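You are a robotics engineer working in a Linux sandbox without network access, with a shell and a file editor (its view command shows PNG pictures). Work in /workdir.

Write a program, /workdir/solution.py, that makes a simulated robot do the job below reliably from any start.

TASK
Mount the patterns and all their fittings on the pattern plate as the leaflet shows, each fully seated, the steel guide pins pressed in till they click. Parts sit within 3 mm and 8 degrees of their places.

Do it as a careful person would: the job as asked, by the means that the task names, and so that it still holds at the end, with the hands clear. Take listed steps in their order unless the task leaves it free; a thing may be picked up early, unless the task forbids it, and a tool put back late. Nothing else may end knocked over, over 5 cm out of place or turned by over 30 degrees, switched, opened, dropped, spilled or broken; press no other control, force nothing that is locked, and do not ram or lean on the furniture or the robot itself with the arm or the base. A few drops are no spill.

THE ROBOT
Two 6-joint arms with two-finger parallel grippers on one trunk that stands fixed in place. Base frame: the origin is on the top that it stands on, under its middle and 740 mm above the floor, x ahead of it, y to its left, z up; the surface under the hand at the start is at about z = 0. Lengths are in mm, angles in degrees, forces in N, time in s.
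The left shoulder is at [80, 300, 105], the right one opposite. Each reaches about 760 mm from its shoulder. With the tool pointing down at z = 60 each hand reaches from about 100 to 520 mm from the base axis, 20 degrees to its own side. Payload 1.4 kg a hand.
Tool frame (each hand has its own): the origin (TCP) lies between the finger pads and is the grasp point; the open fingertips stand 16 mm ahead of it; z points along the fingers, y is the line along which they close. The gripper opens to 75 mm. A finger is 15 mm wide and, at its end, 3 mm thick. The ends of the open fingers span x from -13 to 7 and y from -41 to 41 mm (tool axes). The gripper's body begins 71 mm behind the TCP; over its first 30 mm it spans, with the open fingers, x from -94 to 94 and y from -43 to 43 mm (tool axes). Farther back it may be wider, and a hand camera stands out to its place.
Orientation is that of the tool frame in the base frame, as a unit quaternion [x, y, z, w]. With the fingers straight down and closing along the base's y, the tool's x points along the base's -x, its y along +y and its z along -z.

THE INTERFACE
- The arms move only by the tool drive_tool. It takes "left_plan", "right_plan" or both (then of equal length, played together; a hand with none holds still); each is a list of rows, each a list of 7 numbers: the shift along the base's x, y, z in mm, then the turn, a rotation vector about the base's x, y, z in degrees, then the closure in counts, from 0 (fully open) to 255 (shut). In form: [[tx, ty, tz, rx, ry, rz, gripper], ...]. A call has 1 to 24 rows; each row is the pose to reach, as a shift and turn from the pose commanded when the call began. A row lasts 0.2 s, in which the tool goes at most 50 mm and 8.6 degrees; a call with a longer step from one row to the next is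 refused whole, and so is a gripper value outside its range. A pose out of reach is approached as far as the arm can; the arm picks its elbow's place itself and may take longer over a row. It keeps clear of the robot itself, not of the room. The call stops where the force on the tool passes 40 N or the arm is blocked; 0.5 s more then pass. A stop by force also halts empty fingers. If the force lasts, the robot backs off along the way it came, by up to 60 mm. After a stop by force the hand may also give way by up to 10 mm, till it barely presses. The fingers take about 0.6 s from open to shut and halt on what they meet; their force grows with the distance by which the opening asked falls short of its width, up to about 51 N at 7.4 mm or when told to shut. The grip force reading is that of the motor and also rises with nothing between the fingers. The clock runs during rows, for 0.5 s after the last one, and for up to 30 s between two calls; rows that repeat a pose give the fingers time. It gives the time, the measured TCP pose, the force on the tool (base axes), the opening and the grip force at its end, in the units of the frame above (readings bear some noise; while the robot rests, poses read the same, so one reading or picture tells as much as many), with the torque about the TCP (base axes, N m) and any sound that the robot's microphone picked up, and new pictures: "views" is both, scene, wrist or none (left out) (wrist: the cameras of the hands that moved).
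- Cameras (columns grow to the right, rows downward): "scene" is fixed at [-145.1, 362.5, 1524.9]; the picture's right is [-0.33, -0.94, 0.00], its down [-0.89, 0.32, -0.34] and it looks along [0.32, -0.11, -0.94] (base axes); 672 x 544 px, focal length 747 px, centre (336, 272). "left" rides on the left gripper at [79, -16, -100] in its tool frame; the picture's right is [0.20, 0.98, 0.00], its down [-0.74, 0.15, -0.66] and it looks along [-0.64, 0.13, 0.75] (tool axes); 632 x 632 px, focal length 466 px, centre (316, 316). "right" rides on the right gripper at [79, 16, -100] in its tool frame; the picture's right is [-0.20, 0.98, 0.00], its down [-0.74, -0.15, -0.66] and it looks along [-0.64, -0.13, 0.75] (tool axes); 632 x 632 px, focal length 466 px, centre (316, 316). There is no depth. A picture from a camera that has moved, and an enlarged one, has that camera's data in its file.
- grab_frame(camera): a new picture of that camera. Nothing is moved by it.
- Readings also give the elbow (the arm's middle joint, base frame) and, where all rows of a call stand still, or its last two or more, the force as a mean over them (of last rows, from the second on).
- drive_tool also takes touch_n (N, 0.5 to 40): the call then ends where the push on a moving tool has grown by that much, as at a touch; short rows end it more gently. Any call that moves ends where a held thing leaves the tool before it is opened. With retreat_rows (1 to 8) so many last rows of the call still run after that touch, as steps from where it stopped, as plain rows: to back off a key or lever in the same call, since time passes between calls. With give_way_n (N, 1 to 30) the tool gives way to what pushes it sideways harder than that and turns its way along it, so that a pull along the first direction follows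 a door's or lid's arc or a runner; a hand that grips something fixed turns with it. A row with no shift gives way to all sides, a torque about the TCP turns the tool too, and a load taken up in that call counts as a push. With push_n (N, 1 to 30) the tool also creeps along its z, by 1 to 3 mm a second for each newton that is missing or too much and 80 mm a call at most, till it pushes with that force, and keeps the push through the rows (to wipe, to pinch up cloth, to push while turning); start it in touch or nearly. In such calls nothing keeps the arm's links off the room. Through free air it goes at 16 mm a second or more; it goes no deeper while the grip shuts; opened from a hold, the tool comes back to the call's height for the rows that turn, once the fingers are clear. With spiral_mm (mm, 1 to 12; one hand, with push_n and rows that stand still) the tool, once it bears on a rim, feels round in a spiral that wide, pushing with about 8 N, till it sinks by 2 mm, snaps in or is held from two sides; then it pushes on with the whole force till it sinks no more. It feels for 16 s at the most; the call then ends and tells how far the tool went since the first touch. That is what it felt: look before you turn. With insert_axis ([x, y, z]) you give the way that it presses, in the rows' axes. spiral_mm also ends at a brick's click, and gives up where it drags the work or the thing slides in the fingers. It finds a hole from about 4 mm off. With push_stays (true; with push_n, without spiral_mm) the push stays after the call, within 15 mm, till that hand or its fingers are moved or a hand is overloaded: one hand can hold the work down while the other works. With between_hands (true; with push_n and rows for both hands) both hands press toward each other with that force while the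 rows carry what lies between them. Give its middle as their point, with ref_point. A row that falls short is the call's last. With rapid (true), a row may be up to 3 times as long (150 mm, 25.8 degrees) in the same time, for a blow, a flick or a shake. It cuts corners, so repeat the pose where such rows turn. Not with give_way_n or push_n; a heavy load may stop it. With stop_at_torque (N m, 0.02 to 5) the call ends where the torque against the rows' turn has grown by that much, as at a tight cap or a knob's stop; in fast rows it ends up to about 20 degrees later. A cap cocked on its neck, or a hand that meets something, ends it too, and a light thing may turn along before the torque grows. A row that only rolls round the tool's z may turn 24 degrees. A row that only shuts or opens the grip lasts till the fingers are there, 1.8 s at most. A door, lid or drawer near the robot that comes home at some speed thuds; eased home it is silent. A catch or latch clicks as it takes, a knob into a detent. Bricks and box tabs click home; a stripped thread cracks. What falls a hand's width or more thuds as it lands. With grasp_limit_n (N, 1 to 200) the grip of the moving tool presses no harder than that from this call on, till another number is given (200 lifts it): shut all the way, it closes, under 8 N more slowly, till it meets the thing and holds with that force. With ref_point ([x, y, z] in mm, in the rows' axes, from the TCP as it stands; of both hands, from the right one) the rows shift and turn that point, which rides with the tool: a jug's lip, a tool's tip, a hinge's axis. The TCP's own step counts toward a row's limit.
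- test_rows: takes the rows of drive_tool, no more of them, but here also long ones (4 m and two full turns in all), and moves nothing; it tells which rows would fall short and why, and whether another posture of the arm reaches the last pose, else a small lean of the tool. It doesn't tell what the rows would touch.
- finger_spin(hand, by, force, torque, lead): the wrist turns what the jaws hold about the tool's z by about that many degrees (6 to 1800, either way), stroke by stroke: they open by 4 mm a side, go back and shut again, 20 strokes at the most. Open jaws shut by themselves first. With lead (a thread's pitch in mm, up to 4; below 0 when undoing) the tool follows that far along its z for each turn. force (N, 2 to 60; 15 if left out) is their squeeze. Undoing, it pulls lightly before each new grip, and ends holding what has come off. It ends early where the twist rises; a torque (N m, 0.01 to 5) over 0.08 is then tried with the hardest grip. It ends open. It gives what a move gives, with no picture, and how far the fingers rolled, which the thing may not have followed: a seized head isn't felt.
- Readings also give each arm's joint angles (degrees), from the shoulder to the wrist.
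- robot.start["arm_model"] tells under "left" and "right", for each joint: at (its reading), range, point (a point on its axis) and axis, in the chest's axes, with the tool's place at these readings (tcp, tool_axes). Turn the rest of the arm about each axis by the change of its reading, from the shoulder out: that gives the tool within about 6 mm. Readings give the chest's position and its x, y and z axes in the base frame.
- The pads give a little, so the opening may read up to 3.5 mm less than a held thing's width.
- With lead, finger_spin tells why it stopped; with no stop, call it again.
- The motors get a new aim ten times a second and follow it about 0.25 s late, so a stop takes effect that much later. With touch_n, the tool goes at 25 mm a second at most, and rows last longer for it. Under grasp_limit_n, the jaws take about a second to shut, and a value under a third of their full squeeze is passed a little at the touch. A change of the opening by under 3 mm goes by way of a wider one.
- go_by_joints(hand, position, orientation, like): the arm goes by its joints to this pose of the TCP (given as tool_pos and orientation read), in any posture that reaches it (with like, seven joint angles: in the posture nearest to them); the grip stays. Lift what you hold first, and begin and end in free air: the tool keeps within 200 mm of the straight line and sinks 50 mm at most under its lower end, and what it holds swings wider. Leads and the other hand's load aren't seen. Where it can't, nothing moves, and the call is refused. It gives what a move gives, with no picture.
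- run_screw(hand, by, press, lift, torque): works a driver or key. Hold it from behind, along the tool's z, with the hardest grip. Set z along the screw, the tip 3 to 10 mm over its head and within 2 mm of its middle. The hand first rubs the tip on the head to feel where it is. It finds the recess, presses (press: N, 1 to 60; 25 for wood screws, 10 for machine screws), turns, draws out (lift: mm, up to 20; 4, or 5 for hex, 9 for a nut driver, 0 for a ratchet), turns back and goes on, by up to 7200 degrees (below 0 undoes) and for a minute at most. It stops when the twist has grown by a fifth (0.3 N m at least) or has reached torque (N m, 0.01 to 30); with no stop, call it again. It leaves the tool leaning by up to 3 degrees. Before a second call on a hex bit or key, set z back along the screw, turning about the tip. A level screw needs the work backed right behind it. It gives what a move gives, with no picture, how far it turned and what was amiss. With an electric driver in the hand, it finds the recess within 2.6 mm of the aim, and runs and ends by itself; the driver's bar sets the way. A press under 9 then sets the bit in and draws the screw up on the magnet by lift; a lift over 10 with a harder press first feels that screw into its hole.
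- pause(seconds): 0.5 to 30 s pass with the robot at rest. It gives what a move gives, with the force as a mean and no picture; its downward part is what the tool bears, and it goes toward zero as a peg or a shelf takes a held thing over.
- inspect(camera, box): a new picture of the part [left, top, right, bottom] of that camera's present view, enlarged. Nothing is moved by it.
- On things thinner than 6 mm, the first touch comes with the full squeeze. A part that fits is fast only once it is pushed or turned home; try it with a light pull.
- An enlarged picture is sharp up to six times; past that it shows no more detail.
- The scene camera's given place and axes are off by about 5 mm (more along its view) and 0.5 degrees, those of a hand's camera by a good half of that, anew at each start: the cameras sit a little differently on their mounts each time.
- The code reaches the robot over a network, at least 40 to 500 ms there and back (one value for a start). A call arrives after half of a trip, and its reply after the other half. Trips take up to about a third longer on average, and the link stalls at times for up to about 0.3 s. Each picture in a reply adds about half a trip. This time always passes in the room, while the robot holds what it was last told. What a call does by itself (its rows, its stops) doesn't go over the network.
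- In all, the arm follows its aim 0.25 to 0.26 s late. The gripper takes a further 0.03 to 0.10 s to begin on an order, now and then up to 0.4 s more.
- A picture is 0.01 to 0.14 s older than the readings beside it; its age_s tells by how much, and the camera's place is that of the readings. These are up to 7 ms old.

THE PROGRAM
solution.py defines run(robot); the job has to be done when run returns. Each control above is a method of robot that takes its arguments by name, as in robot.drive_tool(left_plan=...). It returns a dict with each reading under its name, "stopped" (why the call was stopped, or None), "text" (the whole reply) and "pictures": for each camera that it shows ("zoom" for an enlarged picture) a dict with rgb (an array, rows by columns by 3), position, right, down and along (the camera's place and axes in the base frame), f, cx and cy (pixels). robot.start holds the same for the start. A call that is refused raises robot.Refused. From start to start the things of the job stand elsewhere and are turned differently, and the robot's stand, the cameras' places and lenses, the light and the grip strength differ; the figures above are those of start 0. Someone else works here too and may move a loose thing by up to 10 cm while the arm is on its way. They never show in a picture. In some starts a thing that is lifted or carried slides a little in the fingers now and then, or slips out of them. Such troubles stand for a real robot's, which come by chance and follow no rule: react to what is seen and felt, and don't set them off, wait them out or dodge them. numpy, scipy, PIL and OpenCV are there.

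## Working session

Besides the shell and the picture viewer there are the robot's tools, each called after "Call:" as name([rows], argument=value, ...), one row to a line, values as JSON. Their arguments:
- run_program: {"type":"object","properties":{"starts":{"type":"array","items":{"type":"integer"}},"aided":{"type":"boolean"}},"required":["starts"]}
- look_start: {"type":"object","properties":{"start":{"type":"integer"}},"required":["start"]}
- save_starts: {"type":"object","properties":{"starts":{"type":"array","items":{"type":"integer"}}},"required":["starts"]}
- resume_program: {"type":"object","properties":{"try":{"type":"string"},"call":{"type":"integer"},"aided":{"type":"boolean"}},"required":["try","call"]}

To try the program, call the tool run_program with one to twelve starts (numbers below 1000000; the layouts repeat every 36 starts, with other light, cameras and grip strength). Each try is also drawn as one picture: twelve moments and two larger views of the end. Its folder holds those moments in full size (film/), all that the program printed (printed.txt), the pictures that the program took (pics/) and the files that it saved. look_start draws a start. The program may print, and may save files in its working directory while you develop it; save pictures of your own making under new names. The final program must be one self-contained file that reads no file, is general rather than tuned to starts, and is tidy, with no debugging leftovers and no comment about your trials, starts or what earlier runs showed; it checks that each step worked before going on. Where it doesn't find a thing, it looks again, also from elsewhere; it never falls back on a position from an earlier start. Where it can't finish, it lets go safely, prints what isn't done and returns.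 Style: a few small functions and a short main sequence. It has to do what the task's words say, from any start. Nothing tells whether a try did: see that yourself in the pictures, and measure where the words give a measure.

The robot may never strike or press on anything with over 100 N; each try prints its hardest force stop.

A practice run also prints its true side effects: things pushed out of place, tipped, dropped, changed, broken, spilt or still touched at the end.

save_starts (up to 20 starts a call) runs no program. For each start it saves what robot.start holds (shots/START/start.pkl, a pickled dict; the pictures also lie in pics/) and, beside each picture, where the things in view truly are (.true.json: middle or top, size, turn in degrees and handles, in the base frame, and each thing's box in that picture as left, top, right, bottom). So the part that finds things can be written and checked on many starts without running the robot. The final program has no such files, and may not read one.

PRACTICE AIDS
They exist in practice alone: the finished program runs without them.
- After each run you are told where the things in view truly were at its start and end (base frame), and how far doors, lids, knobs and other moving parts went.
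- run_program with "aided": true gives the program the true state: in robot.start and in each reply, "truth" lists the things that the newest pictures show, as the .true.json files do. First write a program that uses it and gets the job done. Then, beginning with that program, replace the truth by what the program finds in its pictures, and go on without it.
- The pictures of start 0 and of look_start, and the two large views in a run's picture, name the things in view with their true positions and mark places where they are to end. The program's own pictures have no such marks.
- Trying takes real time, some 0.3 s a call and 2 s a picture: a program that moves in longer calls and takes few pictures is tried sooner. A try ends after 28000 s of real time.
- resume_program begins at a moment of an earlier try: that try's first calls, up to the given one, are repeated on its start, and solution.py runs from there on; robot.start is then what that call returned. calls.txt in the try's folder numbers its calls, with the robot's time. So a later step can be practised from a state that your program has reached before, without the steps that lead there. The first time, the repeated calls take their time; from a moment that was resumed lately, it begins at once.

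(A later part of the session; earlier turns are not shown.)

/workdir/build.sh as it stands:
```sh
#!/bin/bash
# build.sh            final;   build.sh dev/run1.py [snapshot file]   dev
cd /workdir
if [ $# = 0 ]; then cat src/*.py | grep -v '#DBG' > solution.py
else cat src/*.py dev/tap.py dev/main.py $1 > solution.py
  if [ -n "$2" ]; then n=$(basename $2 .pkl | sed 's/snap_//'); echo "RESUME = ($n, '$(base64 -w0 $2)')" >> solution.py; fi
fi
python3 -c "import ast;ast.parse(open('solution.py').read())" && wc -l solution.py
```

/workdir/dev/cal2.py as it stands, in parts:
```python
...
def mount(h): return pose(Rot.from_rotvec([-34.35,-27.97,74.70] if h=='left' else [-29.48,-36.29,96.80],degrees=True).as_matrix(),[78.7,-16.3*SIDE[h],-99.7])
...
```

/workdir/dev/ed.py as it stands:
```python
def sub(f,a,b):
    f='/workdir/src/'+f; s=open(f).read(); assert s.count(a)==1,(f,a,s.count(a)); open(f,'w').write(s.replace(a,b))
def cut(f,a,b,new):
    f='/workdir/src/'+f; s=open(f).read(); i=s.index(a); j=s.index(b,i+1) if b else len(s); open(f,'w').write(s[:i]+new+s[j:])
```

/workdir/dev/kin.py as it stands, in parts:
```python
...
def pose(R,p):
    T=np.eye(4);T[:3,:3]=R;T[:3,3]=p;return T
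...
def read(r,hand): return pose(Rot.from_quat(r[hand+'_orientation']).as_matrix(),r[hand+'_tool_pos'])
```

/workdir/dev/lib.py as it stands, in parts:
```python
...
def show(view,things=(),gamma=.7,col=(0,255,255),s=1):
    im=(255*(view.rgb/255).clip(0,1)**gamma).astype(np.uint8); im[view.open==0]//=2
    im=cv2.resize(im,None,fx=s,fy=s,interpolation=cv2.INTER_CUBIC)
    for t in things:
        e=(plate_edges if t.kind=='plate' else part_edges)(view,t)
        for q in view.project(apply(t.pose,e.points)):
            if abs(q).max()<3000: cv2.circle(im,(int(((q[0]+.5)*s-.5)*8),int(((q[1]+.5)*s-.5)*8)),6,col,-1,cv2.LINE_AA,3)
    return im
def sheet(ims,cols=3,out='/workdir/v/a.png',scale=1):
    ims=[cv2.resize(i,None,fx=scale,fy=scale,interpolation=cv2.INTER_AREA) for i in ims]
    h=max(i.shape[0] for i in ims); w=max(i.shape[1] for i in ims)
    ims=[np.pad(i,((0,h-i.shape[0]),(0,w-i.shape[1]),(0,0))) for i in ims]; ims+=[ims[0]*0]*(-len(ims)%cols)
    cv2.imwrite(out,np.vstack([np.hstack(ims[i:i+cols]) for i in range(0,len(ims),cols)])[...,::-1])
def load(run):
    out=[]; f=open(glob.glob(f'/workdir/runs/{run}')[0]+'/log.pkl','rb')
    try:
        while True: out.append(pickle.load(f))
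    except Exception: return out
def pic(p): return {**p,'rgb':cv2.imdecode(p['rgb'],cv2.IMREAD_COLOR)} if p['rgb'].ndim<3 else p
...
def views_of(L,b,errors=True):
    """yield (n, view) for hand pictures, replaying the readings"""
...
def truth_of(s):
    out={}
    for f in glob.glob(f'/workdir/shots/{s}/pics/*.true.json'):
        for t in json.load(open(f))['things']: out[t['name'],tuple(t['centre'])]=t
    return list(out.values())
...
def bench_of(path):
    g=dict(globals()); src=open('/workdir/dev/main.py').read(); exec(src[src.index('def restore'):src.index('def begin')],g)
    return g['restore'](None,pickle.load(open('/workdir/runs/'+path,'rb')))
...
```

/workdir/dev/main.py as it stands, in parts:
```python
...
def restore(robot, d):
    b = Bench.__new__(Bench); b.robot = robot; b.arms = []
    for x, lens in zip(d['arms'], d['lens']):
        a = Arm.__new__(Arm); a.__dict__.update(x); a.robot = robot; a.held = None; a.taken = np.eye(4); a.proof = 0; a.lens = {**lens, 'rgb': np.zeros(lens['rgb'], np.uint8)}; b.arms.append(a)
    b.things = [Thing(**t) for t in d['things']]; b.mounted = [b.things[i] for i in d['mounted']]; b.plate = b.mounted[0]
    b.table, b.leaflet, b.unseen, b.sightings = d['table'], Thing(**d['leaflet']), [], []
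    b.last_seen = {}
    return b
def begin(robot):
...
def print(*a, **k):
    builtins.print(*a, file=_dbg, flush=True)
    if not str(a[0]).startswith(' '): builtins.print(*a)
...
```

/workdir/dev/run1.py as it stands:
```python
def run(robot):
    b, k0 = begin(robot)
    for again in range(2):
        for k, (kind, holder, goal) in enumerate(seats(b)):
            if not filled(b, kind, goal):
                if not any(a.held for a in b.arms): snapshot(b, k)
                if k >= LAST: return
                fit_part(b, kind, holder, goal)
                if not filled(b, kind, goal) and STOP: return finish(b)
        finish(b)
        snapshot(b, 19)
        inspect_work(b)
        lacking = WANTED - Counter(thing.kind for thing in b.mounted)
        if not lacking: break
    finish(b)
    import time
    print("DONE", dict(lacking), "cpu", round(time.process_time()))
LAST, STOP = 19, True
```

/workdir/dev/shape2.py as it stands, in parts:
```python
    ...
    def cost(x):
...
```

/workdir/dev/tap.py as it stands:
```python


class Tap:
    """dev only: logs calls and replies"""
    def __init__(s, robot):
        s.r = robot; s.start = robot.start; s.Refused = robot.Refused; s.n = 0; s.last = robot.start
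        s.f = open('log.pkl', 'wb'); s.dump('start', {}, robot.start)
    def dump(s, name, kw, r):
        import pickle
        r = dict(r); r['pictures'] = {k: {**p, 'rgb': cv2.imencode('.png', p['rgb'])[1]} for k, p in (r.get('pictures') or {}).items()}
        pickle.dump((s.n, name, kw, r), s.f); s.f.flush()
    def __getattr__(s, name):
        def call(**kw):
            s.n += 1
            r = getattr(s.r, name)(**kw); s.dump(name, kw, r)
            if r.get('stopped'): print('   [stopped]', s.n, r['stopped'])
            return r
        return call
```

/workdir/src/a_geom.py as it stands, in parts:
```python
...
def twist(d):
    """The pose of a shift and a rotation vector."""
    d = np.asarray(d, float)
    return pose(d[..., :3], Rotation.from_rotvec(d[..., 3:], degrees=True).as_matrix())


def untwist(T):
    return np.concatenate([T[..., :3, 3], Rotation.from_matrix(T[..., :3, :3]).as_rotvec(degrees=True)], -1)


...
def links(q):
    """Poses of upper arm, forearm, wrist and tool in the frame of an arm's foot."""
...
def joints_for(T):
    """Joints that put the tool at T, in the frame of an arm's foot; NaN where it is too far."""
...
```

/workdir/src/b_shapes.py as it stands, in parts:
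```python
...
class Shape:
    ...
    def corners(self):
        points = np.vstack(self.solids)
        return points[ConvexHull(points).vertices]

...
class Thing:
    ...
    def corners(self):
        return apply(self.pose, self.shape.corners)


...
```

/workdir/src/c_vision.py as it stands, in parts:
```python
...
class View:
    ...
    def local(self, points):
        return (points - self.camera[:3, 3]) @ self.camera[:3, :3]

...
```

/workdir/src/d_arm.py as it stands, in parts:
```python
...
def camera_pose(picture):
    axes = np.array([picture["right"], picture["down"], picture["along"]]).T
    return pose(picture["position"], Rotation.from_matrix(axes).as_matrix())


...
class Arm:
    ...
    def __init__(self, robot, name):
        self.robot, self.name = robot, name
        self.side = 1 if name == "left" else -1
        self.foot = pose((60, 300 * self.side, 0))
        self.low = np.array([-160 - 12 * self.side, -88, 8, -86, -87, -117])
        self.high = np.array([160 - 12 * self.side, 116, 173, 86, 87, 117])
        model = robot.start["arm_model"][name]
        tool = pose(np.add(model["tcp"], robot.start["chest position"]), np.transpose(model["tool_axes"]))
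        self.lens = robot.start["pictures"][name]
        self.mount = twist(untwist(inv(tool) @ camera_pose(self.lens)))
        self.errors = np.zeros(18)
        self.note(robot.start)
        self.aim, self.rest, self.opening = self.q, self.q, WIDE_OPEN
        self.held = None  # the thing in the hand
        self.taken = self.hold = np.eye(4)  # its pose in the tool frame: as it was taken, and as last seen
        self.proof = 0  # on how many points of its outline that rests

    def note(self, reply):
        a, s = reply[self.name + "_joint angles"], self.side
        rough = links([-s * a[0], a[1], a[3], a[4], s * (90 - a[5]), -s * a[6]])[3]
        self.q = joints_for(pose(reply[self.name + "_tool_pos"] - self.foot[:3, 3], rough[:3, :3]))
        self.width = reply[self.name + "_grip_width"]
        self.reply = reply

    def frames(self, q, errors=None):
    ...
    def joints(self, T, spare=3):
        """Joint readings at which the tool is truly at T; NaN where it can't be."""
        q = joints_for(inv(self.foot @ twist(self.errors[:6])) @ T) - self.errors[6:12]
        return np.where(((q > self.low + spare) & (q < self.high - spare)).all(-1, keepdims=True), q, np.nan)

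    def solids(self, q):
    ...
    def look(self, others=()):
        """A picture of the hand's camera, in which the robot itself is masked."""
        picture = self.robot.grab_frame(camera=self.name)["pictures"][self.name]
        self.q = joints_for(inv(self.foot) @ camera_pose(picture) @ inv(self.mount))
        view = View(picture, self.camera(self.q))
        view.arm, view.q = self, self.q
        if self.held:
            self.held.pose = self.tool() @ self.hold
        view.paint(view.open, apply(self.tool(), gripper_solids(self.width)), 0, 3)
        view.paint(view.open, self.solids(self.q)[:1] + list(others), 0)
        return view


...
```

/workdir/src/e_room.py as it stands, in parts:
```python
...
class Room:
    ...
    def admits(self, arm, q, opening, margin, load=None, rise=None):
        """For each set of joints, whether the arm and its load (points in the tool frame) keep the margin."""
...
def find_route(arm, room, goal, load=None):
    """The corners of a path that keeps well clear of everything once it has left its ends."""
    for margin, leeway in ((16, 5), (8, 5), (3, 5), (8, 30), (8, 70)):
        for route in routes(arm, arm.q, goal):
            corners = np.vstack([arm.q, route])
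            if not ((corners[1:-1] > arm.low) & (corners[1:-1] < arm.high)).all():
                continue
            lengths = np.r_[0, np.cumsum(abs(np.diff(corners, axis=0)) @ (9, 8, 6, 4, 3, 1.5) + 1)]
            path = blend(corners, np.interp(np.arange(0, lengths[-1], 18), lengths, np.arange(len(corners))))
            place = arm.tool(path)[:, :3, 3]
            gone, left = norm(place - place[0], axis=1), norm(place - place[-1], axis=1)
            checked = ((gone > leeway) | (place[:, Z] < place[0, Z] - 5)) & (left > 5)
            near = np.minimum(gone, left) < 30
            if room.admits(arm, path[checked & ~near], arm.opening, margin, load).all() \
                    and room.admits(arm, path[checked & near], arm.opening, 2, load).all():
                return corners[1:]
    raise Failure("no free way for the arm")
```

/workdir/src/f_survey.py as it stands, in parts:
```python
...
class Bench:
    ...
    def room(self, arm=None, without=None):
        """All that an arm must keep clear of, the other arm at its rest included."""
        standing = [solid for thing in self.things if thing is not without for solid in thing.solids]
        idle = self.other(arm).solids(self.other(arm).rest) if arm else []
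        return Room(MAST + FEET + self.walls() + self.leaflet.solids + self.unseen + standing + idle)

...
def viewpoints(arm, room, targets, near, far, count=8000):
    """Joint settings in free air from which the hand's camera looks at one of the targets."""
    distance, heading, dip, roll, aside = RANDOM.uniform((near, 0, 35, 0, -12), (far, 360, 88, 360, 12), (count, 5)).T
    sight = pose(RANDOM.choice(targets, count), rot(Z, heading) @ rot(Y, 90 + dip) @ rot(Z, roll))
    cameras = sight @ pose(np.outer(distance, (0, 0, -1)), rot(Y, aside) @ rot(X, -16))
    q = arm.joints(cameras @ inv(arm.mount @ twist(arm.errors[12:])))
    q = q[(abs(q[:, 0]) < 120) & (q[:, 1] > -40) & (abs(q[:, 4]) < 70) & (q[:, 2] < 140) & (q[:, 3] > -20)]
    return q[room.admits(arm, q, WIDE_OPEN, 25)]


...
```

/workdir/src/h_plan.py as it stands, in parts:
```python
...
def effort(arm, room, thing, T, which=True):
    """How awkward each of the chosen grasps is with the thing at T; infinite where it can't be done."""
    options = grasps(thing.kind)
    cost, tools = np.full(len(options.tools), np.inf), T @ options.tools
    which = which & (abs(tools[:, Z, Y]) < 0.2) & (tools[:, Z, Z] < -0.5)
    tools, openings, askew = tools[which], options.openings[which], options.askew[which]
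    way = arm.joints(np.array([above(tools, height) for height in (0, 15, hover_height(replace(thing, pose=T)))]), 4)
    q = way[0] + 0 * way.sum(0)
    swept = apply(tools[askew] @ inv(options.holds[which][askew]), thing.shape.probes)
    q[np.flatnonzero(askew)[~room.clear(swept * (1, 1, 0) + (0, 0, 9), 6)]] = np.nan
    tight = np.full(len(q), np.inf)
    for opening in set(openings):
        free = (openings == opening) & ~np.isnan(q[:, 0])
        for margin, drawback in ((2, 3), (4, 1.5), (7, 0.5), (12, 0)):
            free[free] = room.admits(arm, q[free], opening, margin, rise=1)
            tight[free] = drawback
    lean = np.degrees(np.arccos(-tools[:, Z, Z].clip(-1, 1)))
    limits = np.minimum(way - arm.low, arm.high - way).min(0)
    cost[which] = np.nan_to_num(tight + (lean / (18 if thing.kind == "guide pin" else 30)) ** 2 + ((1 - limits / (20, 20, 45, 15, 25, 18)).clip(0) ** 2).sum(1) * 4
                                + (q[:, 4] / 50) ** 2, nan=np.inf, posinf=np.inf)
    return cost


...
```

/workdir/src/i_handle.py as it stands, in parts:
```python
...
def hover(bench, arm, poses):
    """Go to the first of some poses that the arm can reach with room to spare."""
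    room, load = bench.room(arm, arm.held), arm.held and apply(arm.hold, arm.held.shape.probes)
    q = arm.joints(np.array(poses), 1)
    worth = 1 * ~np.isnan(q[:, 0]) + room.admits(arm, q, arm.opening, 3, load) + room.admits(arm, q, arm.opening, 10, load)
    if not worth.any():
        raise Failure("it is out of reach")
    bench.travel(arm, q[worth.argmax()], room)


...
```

```bash
cd /workdir; python3 - <<'E'
exec(open('/workdir/dev/lib.py').read())
rows=[]
for run in sorted(glob.glob('runs/032_*')):
    b=bench_of(sorted(glob.glob(run+'/snap*'))[0][5:]); f=open(run+'/fits.pkl','rb')
    print(run,[a.errors[6:12].round(1) for a in b.arms],[a.errors[:6].round(1) for a in b.arms])
    while True:
        try: d=pickle.load(f)
        except Exception: break
        if d['who'] in('approach','sight_assembly'):
            qs=[a.joints(d['camera']@inv(a.mount@twist(a.errors[12:])),-3) for a in b.arms]
            qs=[q for q in qs if not np.isnan(q).any()]
            if len(qs)==1:
                c=d['axes'] if d['axes'] is not None else pose(Thing(*d['all'][0]).middle)
                rows.append((run[5:],d['n'],d['who'],qs[0],untwist(inv(c)@d['move']@c),d['share']))
rows.sort(key=lambda r:r[3][2])
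np.set_printoptions(precision=1)
last=None
for r in rows[:70]:
    if last is None or r[0]!=last[0] or abs(r[1]-last[1])>25: print(*r[:5],round(r[5],2))
    last=r
E
```

```text
runs/032_start1 [array([ 0. , -0. ,  0.8,  2.9, -0.6, -4.5]), array([ 0. ,  0.1, -0.9,  2.5, -1.4, -0.7])] [array([ 1.2,  1.8, -1.8,  0. , -0.6,  0.8]), array([-1.2, -1.8, -5.3, -0.4, -0.2,  0.1])]
runs/032_start10 [array([-0. ,  0.3, -0.1, -0.9, -1. ,  0.6]), array([-0. ,  0.2,  0.2, -1. , -1. , -1.9])] [array([-0.7, -0.3, -1.7,  0. , -0.7, -0.2]), array([ 0.7,  0.3, -0. , -0.4, -0.6, -0.3])]
runs/032_start2 [array([ 0. ,  0.2, -0.4,  1.4,  1.8, -0.3]), array([-0. ,  0.2,  0.1, -0.8, -1.1, -0.2])] [array([ 0.9,  3. , -2. ,  0.5, -0.6,  0.7]), array([-0.9, -3. , -1.2, -0.4, -0.7, -0.1])]
runs/032_start3 [array([0. , 1. , 0. , 4.6, 1.6, 0.7]), array([ 0. ,  1.1, -0.4, -1.3, -0.9, -1.8])] [array([ 5.2,  0.6, -7.3,  0.2, -1.6,  2.1]), array([-5.2, -0.6,  0.3,  0. , -0.9,  1.4])]
runs/032_start4 [array([ 0. , -0.1, -0.4,  2.3,  0.1, -1.7]), array([ 0. ,  1.3, -0.2,  0.8, -0. ,  2.2])] [array([ 0.3,  1.5, -5.4, -0.1, -0.4,  0.1]), array([-0.3, -1.5, -2.1, -0.4, -1.6,  0.1])]
runs/032_start5 [array([-0. ,  0.3, -0.4,  0.7, -0.8,  0.7]), array([ 0. ,  0.9,  0. ,  0.7, -0.1,  1.2])] [array([-0.6,  2.3, -3.3,  0. , -0.7, -0.4]), array([ 0.6, -2.3, -0.4, -0.4, -1.3,  0. ])]
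runs/032_start6 [array([-0. ,  0.3, -0.1,  0.1,  1.6,  3.5]), array([-0. ,  0.2,  0.3,  3.6,  0.6,  1. ])] [array([-2.3, -0.6, -1.3,  0.2, -0.7, -0.4]), array([ 2.3,  0.6, -4.7, -0.1, -0.7, -1.1])]
runs/032_start7 [array([-0. , -0. ,  0.4, -5.1,  2. , -1.5]), array([-0. ,  0.5, -0.1, -0.6,  1.1, -1.6])] [array([-1.7,  2.2,  3. ,  0.3, -0.4, -0.3]), array([ 1.7, -2.3,  4.2, -0.4, -0.5, -0.8])]
032_start3 169 approach [ 23.5  67.9  21.1  49.8 -14.  -13.1] [-0.1 -0.1  2.5 -0.  -0.   0. ] 1.0
032_start4 140 approach [ 37.8  60.3  27.9  63.4 -13.1 -22.5] [ 0.1 -1.8  4.9  0.2 -0.1 -0.7] 0.84
032_start4 816 approach [ 21.9  59.7  29.2  46.3  -9.2 -10.1] [-3.  -1.4  3.4 -0.3  0.   1.2] 0.91
032_start4 331 approach [25.9 58.8 29.6 60.9 -2.7 -1.2] [-0.2 -0.   4.8  0.6 -0.3 -0.7] 0.99
032_start5 683 approach [18.1 59.6 29.6 60.5  0.7  1.7] [-0.2 -0.   2.5  0.  -0.   0. ] 1.0
032_start5 714 approach [-29.3  49.7  36.5  64.7   5.1   6. ] [-0.4  0.2  1.9 -0.1  0.1 -0.3] 1.0
032_start3 137 approach [40.3 52.4 39.3 73.6 14.4 57.1] [ 5.  -3.   2.9 -0.3 -0.1 -1.1] 0.87
032_start4 422 approach [-32.3  55.9  39.4  62.1  34.4  56.2] [-0.   2.5  2.6 -0.   0.   1.3] 0.96
032_start10 438 approach [28.5 53.  40.2 58.4  2.2  1. ] [ 0.1  0.2  2.5  0.2 -0.2 -0.5] 0.97
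032_start1 187 approach [ -7.7  53.2  41.1  74.4 -28.1 -68.8] [ 0.9  2.7  4.6  0.4 -0.   0.2] 0.89
032_start4 362 approach [-13.9  51.   43.5  74.6  -3.3 -17.7] [-0.1 -0.   1.5  0.1 -0.   0. ] 1.0
032_start7 189 approach [42.6 56.8 43.6 38.6 20.1 21. ] [ 1.8  2.8  3.2  0.1 -0.4 -1.1] 0.91
032_start10 177 approach [39.2 54.6 45.3 39.8 18.3 18.3] [-2.2 -0.8  5.1  0.1 -0.  -0.4] 0.97
032_start2 368 approach [-31.3  50.4  45.3  65.6   8.1  25.4] [-0.1  0.1  0.7 -0.1  0.1  0. ] 1.0
032_start5 209 approach [-19.2  49.9  45.5  75.4  -0.   -6.3] [-0.1 -0.   2.3  0.2 -0.4 -0. ] 0.97
032_start2 516 approach [ 1.1 50.6 45.7 54.7  0.4 -0.1] [-0.2  0.   2.7 -0.1  0.   0.4] 1.0
032_start2 306 approach [  4.4  48.5  46.   68.7 -12.1 -29.7] [-0.2 -0.1  3.9  0.4 -0.2 -0.1] 1.0
032_start4 456 approach [ 19.3  47.9  50.7  50.8  -7.2 -12.6] [-0.7 -0.6  1.2  0.   0.1 -0.8] 0.86
032_start4 292 approach [  7.4  44.1  51.4  76.   -7.1 -39. ] [ 0.  -0.   2.5  0.1 -0.   0. ] 0.96
032_start5 268 approach [-3.3 45.7 52.9 72.   1.4 -0.5] [-0.  -0.  -1.4 -0.2  0.9  0.9] 0.95
032_start5 327 approach [ 9.4 43.5 53.8 73.6  1.7  1.5] [-0.2 -0.   1.9  0.4 -0.2 -0.1] 0.85
032_start3 233 approach [84.1 43.2 54.1 68.7  1.1 23. ] [-0.  -0.1  0.3 -0.6  0.3  0.3] 0.9
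032_start1 162 approach [-17.7  45.2  54.4  71.4  19.6  75.6] [-0.1  0.4  2.4 -0.3 -0.5  0. ] 0.87
032_start2 597 sight_assembly [54.7 34.2 55.2 62.  -2.3 -3.8] [ 0.3 -0.2  0.4  0.3 -0.3 -0.1] 0.83
032_start4 907 sight_assembly [-33.6  35.5  57.2  72.8  -0.1  -1.7] [ 0.  -0.9  1.6 -0.2 -0.3  0.2] 0.76
032_start10 561 approach [-47.   43.   57.3  69.1  17.4  51.2] [-0.   0.   0.3 -0.  -0.1 -0.2] 0.85
032_start5 554 approach [11.4 46.9 57.6 34.8  0.9  0.9] [-0.3  0.1  1.3  0.3  0.1 -0.6] 0.97
032_start2 397 approach [-35.7  43.3  58.9  47.6   8.6  16.8] [-0.   0.   0.6 -0.1  0.1 -0. ] 1.0
032_start5 831 sight_assembly [-37.7  35.3  59.4  64.9  -0.9  -8.8] [-0.   0.6  3.  -0.9 -0.2 -0.1] 0.84
032_start4 871 sight_assembly [-33.5  36.8  59.5  71.6  -0.3  -1.3] [ 1.   0.5  1.6 -0.7 -0.4 -0. ] 0.83
032_start5 110 approach [22.3 43.5 59.6 46.9 -2.7 -6.4] [-0.2 -0.   3.8  0.6 -0.4  0.1] 0.99
032_start4 885 sight_assembly [-33.5  39.3  60.5  69.9  -0.8  -1.6] [ 0.7 -0.5  2.1 -0.7 -0.4 -0.2] 0.79
032_start4 247 approach [31.3 40.5 61.1 56.5 -0.5  1.7] [ 0.4  0.3 -1.1 -0.4  0.4 -0.8] 0.88
032_start5 813 sight_assembly [-38.1  36.6  61.2  63.7  -1.2  -8.2] [ 0.8  1.1  3.  -0.4 -0.3  0.2] 0.77
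032_start4 892 sight_assembly [-33.7  36.6  64.7  65.4  -1.   -1.7] [ 0.5 -1.1  1.9 -0.7 -0.5 -0.2] 0.79
032_start2 690 sight_assembly [34.8 31.3 65.6 64.4  2.2  5.1] [-0.1  0.   1.4 -0.3 -0.7 -0.2] 0.75
032_start10 378 approach [32.4 36.3 68.1 56.8 -0.3 -2.5] [ 0.5  0.3 -2.5 -0.3  0.4  1.4] 0.89
032_start2 672 sight_assembly [34.7 30.9 68.7 62.2  1.9  4.5] [ 0.2  0.4  0.9 -0.3 -0.8 -0.3] 0.81
032_start2 625 sight_assembly [43.6 27.8 70.  72.9  1.  -0.9] [-0.5 -0.6  0.8 -0.2 -0.3 -0.1] 0.75
032_start5 664 sight_assembly [-29.5  30.   70.4  68.9   2.1  -1.1] [ 0.2  1.3  1.8 -0.2 -0.   0.1] 0.74
032_start2 261 sight_assembly [-37.   32.9  70.8  61.3   0.7   8.7] [-0.2  0.5  1.6 -0.1 -0.1  0.1] 0.98
032_start10 243 approach [25.9 38.1 71.1 31.5 -1.7 -0.4] [-0.  -0.   2.2  0.  -0.2 -0.1] 1.0
032_start5 676 sight_assembly [-29.3  29.1  71.1  68.3   2.3  -0.6] [ 0.   0.9 -0.7 -1.4 -0.6  0.5] 0.82
032_start2 675 sight_assembly [35.3 32.8 71.8 57.9  3.1  4.8] [ 0.6 -0.6  1.  -0.2 -0.7 -0.5] 0.82
032_start2 248 sight_assembly [-36.9  33.   71.9  61.2   0.9   8. ] [-1.  -0.3  1.6 -0.  -0.1  0.1] 0.91
032_start2 613 sight_assembly [43.2 27.6 72.3 70.4  0.2 -1.4] [-0.8 -0.1  0.7 -0.1 -0.3  0. ] 0.88
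032_start2 538 sight_assembly [43.  29.1 74.  48.1 -1.9 -0.7] [ 0.8 -1.3  0.9  0.2 -0.3 -0. ] 0.76
032_start5 667 sight_assembly [-29.3  30.2  75.4  63.6   2.2  -0.8] [ 0.8  0.   1.  -0.4 -0.6 -0.1] 0.7
032_start2 251 sight_assembly [-37.2  34.1  76.2  55.6   0.6   7.7] [-0.4  0.   1.8  0.  -0.   0.2] 0.93
032_start2 555 sight_assembly [ 65.6  27.1  76.2  75.6   9.2 -99.4] [ 0.6 -1.3 -0.2  0.4 -0.2 -0.4] 0.84
032_start2 662 approach [27.9 26.2 77.4 57.   1.1  2.7] [ 0.1  0.  -0.2 -0.1 -0.  -0.1] 0.96
032_start5 290 sight_assembly [-29.9  28.5  78.1  61.    1.1  -0.8] [ 1.9 -0.4  0.9 -0.3  0.1  0.1] 0.9
032_start2 430 approach [ 19.5  29.6  79.3  70.3  -9.6 -78.1] [ 0.1  0.5 -2.8  0.   0.1 -0.1] 0.93
032_start7 158 approach [71.9 29.5 81.  74.6 -2.  84.1] [-0.2  0.   2.2  0.4 -0.5 -0. ] 0.92
032_start5 278 sight_assembly [-29.9  28.4  81.1  58.8   1.   -1.1] [ 1.4 -1.2  1.  -0.2  0.1 -0.1] 0.89
032_start4 777 sight_assembly [-38.8  19.6  81.4  67.7   1.5   7.7] [ 0.8 -0.7  0.9 -0.4 -0.2  0.1] 0.79
032_start4 388 approach [27.5 27.7 81.5 69.1 -0.4  0.9] [ 0.2  0.1 -1.4  0.1  0.1 -0. ] 0.89
032_start2 558 sight_assembly [ 65.5  27.6  81.5  69.7   9.8 -99.2] [ 0.6 -0.9  0.1  0.1  0.1 -0.3] 0.87
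032_start2 107 approach [23.9 28.  82.  71.2  8.2 98.6] [ 0.7 -2.1  4.3 -0.  -0.  -0.5] 0.89
032_start3 266 approach [ 47.5  24.4  82.   69.2  -2.9 -34.8] [0.1 0.1 1.8 0.4 0.2 0.1] 0.92
032_start4 110 approach [38.9 28.  82.4 68.3 -0.4 -8.6] [ 0.5 -0.8  1.9  0.9  0.5  0.1] 1.0
032_start5 298 approach [ 52.6  26.3  82.4  70.1   9.7 -99.2] [ 0.4 -0.1  2.   0.2 -0.2  0.1] 0.88
032_start10 408 approach [24.4 23.5 83.1 66.   6.3 33.3] [ 0.  -0.  -0.   0.  -0.3  0. ] 0.97
032_start5 281 sight_assembly [-30.   30.   83.5  54.4   0.9  -1.2] [ 2.2 -0.7  1.3 -0.3  0.4 -0.3] 0.83
032_start10 204 approach [  61.3   27.7   83.7   67.1   10.2 -104.9] [-0.  -0.   1.9 -0.3 -0.3  0. ] 0.72
032_start4 765 sight_assembly [-39.1  19.3  84.1  64.7   1.6   7.7] [ 1.6 -0.5  0.8 -0.4 -0.1  0.1] 0.82
032_start4 240 sight_assembly [-5.9 22.  84.6 71.8  0.4 55.3] [ 0.2  0.2  0.7 -0.1  0.5  0. ] 0.94
032_start2 509 sight_assembly [-17.3  19.1  85.1  65.1   0.9  13.4] [-0.7  0.7  2.1  0.3 -0.1  0.1] 0.8
```

```bash
cd /workdir; cat > dev/x3.py <<'E'
def run(robot):
    b, k0 = begin(robot); a = b.arms[0]; R = b.robot
    def note(tag):
        a.note(R.pause(seconds=1)); v = b.look(a); print(tag, R.n, a.q, a.reply['left_wrist_force'], a.reply['left_joint angles'], a.reply['left_elbow'])
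    note('start'); R.grab_frame(camera='scene'); R.inspect(camera='scene', box=[200, 100, 560, 400])
    def shift(d):
        print(R.drive_tool(left_plan=[[*(np.array(d) * s), 0] for s in (.25, .5, .75, 1, 1, 1)])['text'][:600].replace('\n', ' | '))
    for i in range(3):
        shift([-13, 7, 0, 0, 0, 0]); note('in')
    for i in range(3):
        shift([13, -7, 0, 0, 0, 0]); note('out')
E
./build.sh dev/x3.py runs/032_start7/snap_251.pkl
```

```text
1790 solution.py
```

Call:
resume_program(try="032_start7", call=254)

```text
start 7: the program ran to its end; ended at 544 s after 22 calls; force stops 0; side effects: none; picture: runs/034_start7/film.png
truly, at the start (base frame, mm): flange pattern middle [151.0, 487.0, 17.0], turned -134.0 degrees; bearing pattern middle [463.0, 582.0, 25.0], turned -108.0 degrees; lever pattern middle [609.0, 603.0, 16.0], turned 71.0 degrees; sprue base middle [503.0, 41.0, 13.0], turned 77.0 degrees; runner bar middle [125.0, 688.0, 12.0], turned 170.0 degrees; runner bar middle [504.0, 718.0, 12.0], turned -15.0 degrees; gate block middle [155.0, 239.0, 9.0], turned -137.0 degrees; gate block middle [191.0, 125.0, 9.0], turned 15.0 degrees; gate block middle [512.0, 356.0, 9.0], turned -6.0 degrees; gate block middle [180.0, 61.0, 9.0], turned 109.0 degrees; core print middle [193.0, 1.0, 16.0], turned -11.0 degrees; core print middle [586.0, -25.0, 16.0], turned 31.0 degrees; core print middle [217.0, -156.0, 16.0], turned -87.0 degrees; riser pin middle [261.0, 68.0, 31.0], turned -70.0 degrees; riser pin middle [387.0, 54.0, 31.0], turned -6.0 degrees; sprue pin middle [625.0, 47.0, 41.0], turned 32.0 degrees
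truly, at the end (base frame, mm): flange pattern middle [151.0, 487.0, 17.0], turned -134.0 degrees; wheel pattern middle [312.0, 693.0, 16.0], turned -4.0 degrees; bearing pattern middle [463.0, 582.0, 25.0], turned -108.0 degrees; lever pattern middle [609.0, 603.0, 16.0], turned 71.0 degrees; sprue base middle [503.0, 41.0, 13.0], turned 77.0 degrees; runner bar middle [350.0, 223.0, 29.0], turned -89.0 degrees; runner bar middle [350.0, 413.0, 26.0], turned 90.0 degrees; gate block middle [155.0, 239.0, 9.0], turned -137.0 degrees; gate block middle [191.0, 125.0, 9.0], turned 15.0 degrees; gate block middle [512.0, 356.0, 9.0], turned -6.0 degrees; gate block middle [180.0, 61.0, 9.0], turned 109.0 degrees; core print middle [586.0, -25.0, 16.0], turned 31.0 degrees; core print middle [217.0, -156.0, 16.0], turned -87.0 degrees; sprue pin middle [625.0, 47.0, 41.0], turned 32.0 degrees; guide pin middle [197.0, 262.0, 32.0], turned -60.0 degrees; guide pin middle [163.0, -123.0, 32.0], turned -161.0 degrees
t_torque: [0.02, 0.01, 0.04] | right_grip_width: 75.1 | right_finger_force: 0.0 | rig
in 264 [-30.3  38.8  60.5  66.5  -2.3   1.7] [2.2, -0.6, 1.1] [30.2, 38.8, 0.0, 60.5, 66.4, 92.3, -1.8] [219.9, 204.7, 312.1]
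clock: 534.2 | left_tool_pos: [468.8, 71.2, 92.4] | left_orientation: [0.27, 0.954, -0.013, 0.133] | left_wrist_force: [-1.5, 0.9, 0.2] | left_mean force: [-4.31, 2.52, -1.44] | left_wrist_torque: [-0.03, 0.0, -0.01] | left_grip_width: 74.9 | left_finger_force: 0.0 | left_joint angles: [30.2, 42.5, 0.0, 53.0, 69.3, 92.3, -1.7] | left_elbow: [231.1, 198.8, 301.3] | right_tool_pos: [265.5, -300.5, 391.6] | right_orientation: [-0.001, 0.866, -0.002, 0.5] | right_wrist_force: [0.3, 0.5, -0.9] | right_mean force: [0.18, 0.08, 0.08] | right_wrist_torque: [0.02, 0.02, 0.03] | right_grip_width: 75.1 | right_finger_force: 0.1 | right_j
out 267 [-30.3  42.5  53.   69.4  -2.3   1.7] [-2.0, 0.1, -0.5] [30.2, 42.5, 0.0, 53.0, 69.3, 92.3, -1.7] [231.1, 198.8, 301.3]
clock: 538.2 | left_tool_pos: [481.3, 63.4, 92.3] | left_orientation: [0.27, 0.954, -0.013, 0.133] | left_wrist_force: [-1.8, 1.3, -0.7] | left_mean force: [-4.96, 2.8, -2.1] | left_wrist_torque: [-0.01, -0.03, -0.03] | left_grip_width: 74.9 | left_finger_force: 0.1 | left_joint angles: [30.2, 48.0, 0.0, 43.5, 73.3, 92.3, -1.7] | left_elbow: [247.0, 191.3, 280.3] | right_tool_pos: [265.5, -300.5, 391.6] | right_orientation: [-0.001, 0.866, -0.002, 0.5] | right_wrist_force: [0.2, 0.4, 0.4] | right_mean force: [0.15, -0.05, -0.22] | right_wrist_torque: [0.03, 0.0, 0.01] | right_grip_width: 75.1 | right_finger_force: 0.1 | right_
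out 270 [-30.3  48.   43.4  73.5  -2.3   1.6] [-1.6, 1.3, -0.9] [30.2, 48.0, 0.0, 43.5, 73.3, 92.3, -1.7] [247.0, 191.3, 280.3]
clock: 542.2 | left_tool_pos: [492.3, 57.7, 85.5] | left_orientation: [0.27, 0.955, -0.01, 0.118] | left_wrist_force: [6.0, -4.1, 1.8] | left_mean force: [1.3, -0.33, 0.48] | left_wrist_torque: [0.09, 0.08, -0.01] | left_grip_width: 74.9 | left_finger_force: 0.1 | left_joint angles: [30.2, 58.4, 0.0, 25.4, 82.7, 92.3, -1.6] | left_elbow: [269.8, 176.6, 242.4] | right_tool_pos: [265.5, -300.5, 391.6] | right_orientation: [-0.001, 0.866, -0.002, 0.5] | right_wrist_force: [-0.6, -0.5, 1.0] | right_mean force: [0.13, -0.26, -0.17] | right_wrist_torque: [0.02, 0.01, 0.01] | right_grip_width: 75.1 | right_finger_force: 0.0 | right_j
out 273 [-30.3  58.4  25.8  82.7  -2.3   1.6] [5.6, -3.7, 2.5] [30.2, 58.4, 0.0, 25.9, 82.6, 92.3, -1.6] [269.8, 176.6, 242.4]
```

```bash
cd /workdir; grep -v clock runs/034_start7/printed.txt; python3 - <<'E'
exec(open('/workdir/dev/lib.py').read())
L=load('034_start7'); b=bench_of('032_start7/snap_251.pkl')
ims=[show(v,[t for t in b.things if v.local(t.middle)[2]>60 and t.kind!='plate'])[:420] for v in views_of(L,b)]
z=[pic(r['pictures']['zoom'])['rgb'] for _,_,_,r in L if 'zoom' in r['pictures']][0]
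ims.append(cv2.resize(z,(632,420)))
sheet(ims,4,scale=.6)
E
```

```text
start 253 [-30.   59.2  25.1  83.   -2.3   2. ] [5.7, -3.3, 2.2] [30.0, 59.2, 0.0, 25.1, 82.9, 92.3, -2.0] [273.5, 175.8, 239.6]
in 258 [-30.1  47.7  44.2  72.4  -2.3   1.8] [-5.6, 3.7, -3.6] [30.1, 47.7, 0.0, 44.3, 72.2, 92.3, -1.9] [247.1, 192.1, 282.7]
in 261 [-30.2  43.3  52.8  69.5  -2.3   1.8] [1.7, -0.4, 0.6] [30.1, 43.4, 0.0, 52.8, 69.5, 92.3, -1.9] [235.6, 200.3, 295.3]
in 264 [-30.3  38.8  60.5  66.5  -2.3   1.7] [2.2, -0.6, 1.1] [30.2, 38.8, 0.0, 60.5, 66.4, 92.3, -1.8] [219.9, 204.7, 312.1]
out 267 [-30.3  42.5  53.   69.4  -2.3   1.7] [-2.0, 0.1, -0.5] [30.2, 42.5, 0.0, 53.0, 69.3, 92.3, -1.7] [231.1, 198.8, 301.3]
out 270 [-30.3  48.   43.4  73.5  -2.3   1.6] [-1.6, 1.3, -0.9] [30.2, 48.0, 0.0, 43.5, 73.3, 92.3, -1.7] [247.0, 191.3, 280.3]
out 273 [-30.3  58.4  25.8  82.7  -2.3   1.6] [5.6, -3.7, 2.5] [30.2, 58.4, 0.0, 25.9, 82.6, 92.3, -1.6] [269.8, 176.6, 242.4]
```

View /workdir/v/a.png

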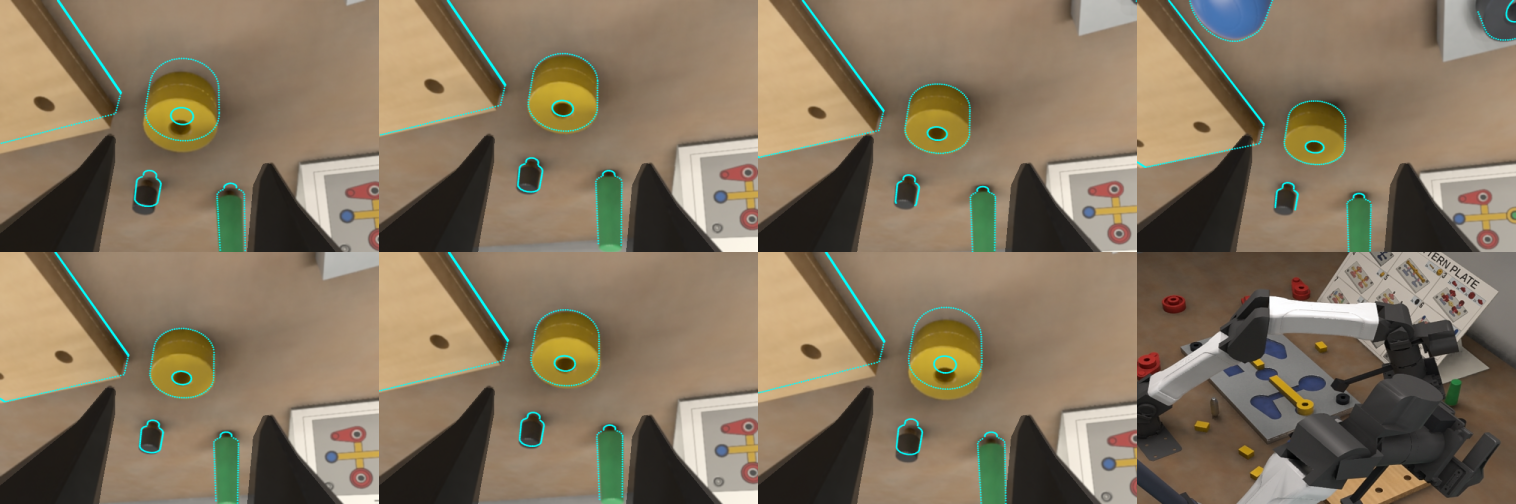

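```bash
cd /workdir; cp -r src /tmp/src_ctx5; cp -r src dev/src_ctx5; cat dev/plan24.py; python3 - <<'E'
exec(open('dev/ed.py').read())
sub('d_arm.py','''        self.low = np.array([-160 - 12 * self.side, -88, 8, -86, -87, -117])
        self.high = np.array([160 - 12 * self.side, 116, 173, 86, 87, 117])
''','''        self.low = np.array([-160 - 12 * self.side, -88, 24, -86, -87, -117])
        self.high = np.array([160 - 12 * self.side, 116, 173, 86, 87, 117])
        self.shunned = []  # joint settings of moves that went wrong
''')
sub('d_arm.py','''        self.errors = np.zeros(18)
        self.note''','''        self.errors = np.zeros(18)
        self.note''')
sub('d_arm.py','''        rough = links([-s * a[0], a[1], a[3], a[4], s * (90 - a[5]), -s * a[6]])[3]
        self.q = joints_for(pose(reply[self.name + "_tool_pos"] - self.foot[:3, 3], rough[:3, :3]))
        self.width = reply[self.name + "_grip_width"]
        self.reply = reply
''','''        self.q = np.array([-s * a[0], a[1], a[3], a[4], s * (90 - a[5]), -s * a[6]])
        self.refine(pose(reply[self.name + "_tool_pos"], links(self.q)[3][:3, :3]))
        self.width = reply[self.name + "_grip_width"]
        self.reply = reply

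    def refine(self, tool):
        """Work out the joints from a reading of the tool's pose, which is finer than their own."""
        q = joints_for(inv(self.foot) @ tool)
        self.q = self.q if np.isnan(q).any() else q
''')
sub('d_arm.py','''        self.q = joints_for(inv(self.foot) @ camera_pose(picture) @ inv(self.mount))
''','''        self.refine(camera_pose(picture) @ inv(self.mount))
''')
sub('d_arm.py','''        return np.where(((q > self.low + spare) & (q < self.high - spare)).all(-1, keepdims=True), q, np.nan)
''','''        return np.where((self.leeway(q) > spare).all(-1, keepdims=True), q, np.nan)

    def leeway(self, q):
        """How far each joint is from its limit and, last, how far the arm is from folding onto itself."""
        folded = q[..., 2] + 0.42 * q[..., 3] + 9 * np.cos(np.radians(q[..., 5]))
        return np.concatenate([np.minimum(q - self.low, self.high - q), 178 - folded[..., None]], -1)
''')
sub('e_room.py','''            if not ((corners[1:-1] > arm.low) & (corners[1:-1] < arm.high)).all():
''','''            if not (arm.leeway(corners[1:-1]) > (0, 0, 0, 0, 0, 0, 10)).all():
''')
sub('f_survey.py','''    q = q[(abs(q[:, 0]) < 120) & (q[:, 1] > -40) & (abs(q[:, 4]) < 70) & (q[:, 2] < 140) & (q[:, 3] > -20)]
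''','''    q = q[(abs(q[:, 0]) < 120) & (q[:, 1] > -40) & (q[:, 3] > -20) & (arm.leeway(q) > (0, 0, 14, 0, 17, 0, 14)).all(1)]
''')
sub('h_plan.py','''    limits = np.minimum(way - arm.low, arm.high - way).min(0)
    cost[which] = np.nan_to_num(tight + (lean / (18 if thing.kind == "guide pin" else 30)) ** 2 + ((1 - limits / (20, 20, 45, 15, 25, 18)).clip(0) ** 2).sum(1) * 4
                                + (q[:, 4] / 50) ** 2, nan=np.inf, posinf=np.inf)
    return cost
''','''    cramped = (1 - arm.leeway(way).min(0) / (20, 20, 35, 15, 25, 18, 20)).clip(0) ** 2 @ (4, 4, 5, 4, 4, 4, 10)
    shunned = sum(6 * np.exp(-norm((q - setting) / (8, 8, 12, 15, 15, 30), axis=1) ** 2) for setting in arm.shunned)
    leaning = (lean / (18 if thing.kind == "guide pin" else 30)) ** 2 + (q[:, 4] / 50) ** 2
    cost[which] = np.nan_to_num(tight + cramped + shunned + leaning, nan=np.inf, posinf=np.inf)
    return cost
''')
sub('i_handle.py','''    worth = 1 * ~np.isnan(q[:, 0]) + room.admits(arm, q, arm.opening, 3, load) + room.admits(arm, q, arm.opening, 10, load)
''','''    worth = sum(2 * room.admits(arm, q, arm.opening, margin, load) for margin in (3, 10)) + ~np.isnan(q[:, 0]) + (q[:, 2] > 38)
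''')
E
sed -i 's/a.proof = 0;/a.proof = 0; a.shunned = []; a.low[2] = 24;/' dev/main.py
```

```text
__name__='x'; exec(open('/workdir/dev/plansim.py').read())
class R: pass
for s in map(int,sys.argv[1:]):
    r=R(); r.start=pickle.load(open(f'shots/{s}/start.pkl','rb')); b=Bench(r); T=truth_of(s)
    plate=find_plate(b.overview(r.start))
    if plate.score<.2: (x0,y0),(x1,y1)=b.table; plate=Thing('plate',flat(x0+420,(y0+y1)/2,0,-90))
    b.plate=plate; b.mounted=[plate] + [Thing("bush", plate.pose @ flat(x, y, PLATE_TOP), PLATE_TOP) for x, y in BUSHES]; b.things=list(b.mounted)
    for t in T:
        k='rack' if 'rack' in t['name'] else t['name']
        if k not in WANTED and k!='rack': continue
        sh=SHAPES[k]; lying=t.get('tilt',0)>45
        b.things.append(Thing(k,flat(*t['centre'][:2],0 if lying else t['foot_top_z'][0],t['yaw'])@sh.stances[lying]))
    print('==',s,plate.pose[:2,3],round(plate.score,2)); simulate(b)
```

```bash
cd /workdir; cat dev/plansim.py; ls shots/0/pics; python3 - <<'E'
exec(open('/workdir/dev/lib.py').read())
for s in range(24):
    T=truth_of(s); near=[(t['name'],t['centre'][:2],round(min(norm(np.array(t['centre'][:2])-(60,y)) for y in (300,-300)))) for t in T]
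    print(s,len(T),[n for n in near if n[2]<150])
E
```

```text
exec(open('/workdir/dev/lib.py').read())
def steps(b):
    P=b.plate.pose; holders={}
    for kind,x,y,turn in RECESSES: yield kind,P@flat(x,y,RECESS_FLOOR,turn)
    for pin,hs in (("core print",("flange pattern","wheel pattern","lever pattern")),("sprue pin",("sprue base",)),("riser pin",("runner bar",)),("guide pin",("bush",))):
        for h in [t for t in b.mounted if t.kind in hs]: yield pin,h.pose@flat(h.shape.hole[0],0,h.shape.hole[1]-SHAPES[pin].peg)
def simulate(b):
    for a in b.arms: b.choose_rest(a,(70,35,0))
    b.unseen=[]
    for kind,goal in steps(b):
        c=[t for t in b.things if t.kind==kind and t not in b.mounted]
        if not c: print('  none',kind); b.mounted.append(Thing(kind,goal)); b.things.append(b.mounted[-1]); continue
        t=min(c,key=lambda t:norm(t.middle-goal[:3,3])); t0=time.time(); out=f'  {kind:16s}{t.middle.round()}'+(' LYING' if t.pose[2,2]<.5 else '')
        for hop in range(4):
            m=plan(b,t,goal)
            if m.cost==np.inf: out+=' FAIL'; break
            tilt=lambda T:round(np.degrees(np.arccos(min(1,-T[2,2])))*(1 if T[2,0]<0 else -1))
            G=grasps(kind); m.width=G.widths[m.grasp]; ask='ASKEW'*int(G.askew[m.grasp]); m.grasp=G.holds[m.grasp]
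            out+=f' | {ask}{m.arm.name[0]} c{m.cost:.1f} w{m.width:.0f} t{tilt(t.pose@m.grasp)}/{tilt(m.target@m.grasp)}'+('' if m.final else f' via {m.target[:2,3].round()}')
            t.pose=m.target
            if m.final: break
        t.pose=goal; b.mounted.append(t); print(out,' %.1fs'%(time.time()-t0))
if __name__=='__main__':
  for s in map(int,sys.argv[1:]):
    L=load(f'013_start{s}'); b=Bench(Fake(L)); e,P=pickle.load(open(f'runs/013_start{s}/cal.pkl','rb'))
    for a,x in zip(b.arms,e): a.errors=x
    b.things=[Thing(*x) for x in pickle.load(open(f'runs/013_start{s}/things.pkl','rb'))]; b.plate=plate=b.things[0]
    b.mounted=[plate] + [Thing("bush", plate.pose @ flat(x, y, PLATE_TOP), PLATE_TOP) for x, y in BUSHES]; b.things+=b.mounted[1:]
    print('==',s,plate.pose[:2,3]); simulate(b)
000_left.json
000_left.png
000_left.true.json
000_right.json
000_right.png
000_right.true.json
000_scene.json
000_scene.png
000_scene.true.json
0 16 []
1 16 [('gate block', [196.0, -346.0], 144)]
2 16 []
3 16 []
4 16 [('gate block', [148.0, -186.0], 144)]
5 16 []
6 16 []
7 16 [('gate block', [155.0, 239.0], 113)]
8 16 [('riser pin', [141.0, -312.0], 82)]
9 16 []
10 16 [('gate block', [197.0, 270.0], 140), ('core print', [148.0, 264.0], 95)]
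11 16 [('gate block', [139.0, -223.0], 110)]
12 16 [('runner bar', [182.0, 380.0], 146), ('gate block', [181.0, -230.0], 140), ('core print', [116.0, -200.0], 115), ('riser pin', [159.0, -324.0], 102)]
13 16 [('gate block', [134.0, -252.0], 88)]
14 16 [('flange pattern', [144.0, 178.0], 148)]
15 16 []
16 16 [('core print', [102.0, 169.0], 138), ('riser pin', [94.0, -161.0], 143)]
17 16 []
18 16 []
19 16 []
20 16 [('bearing pattern', [-34.0, 212.0], 129), ('riser pin', [-19.0, -259.0], 89)]
21 16 []
22 16 [('core print', [118.0, -227.0], 93)]
23 16 []
```

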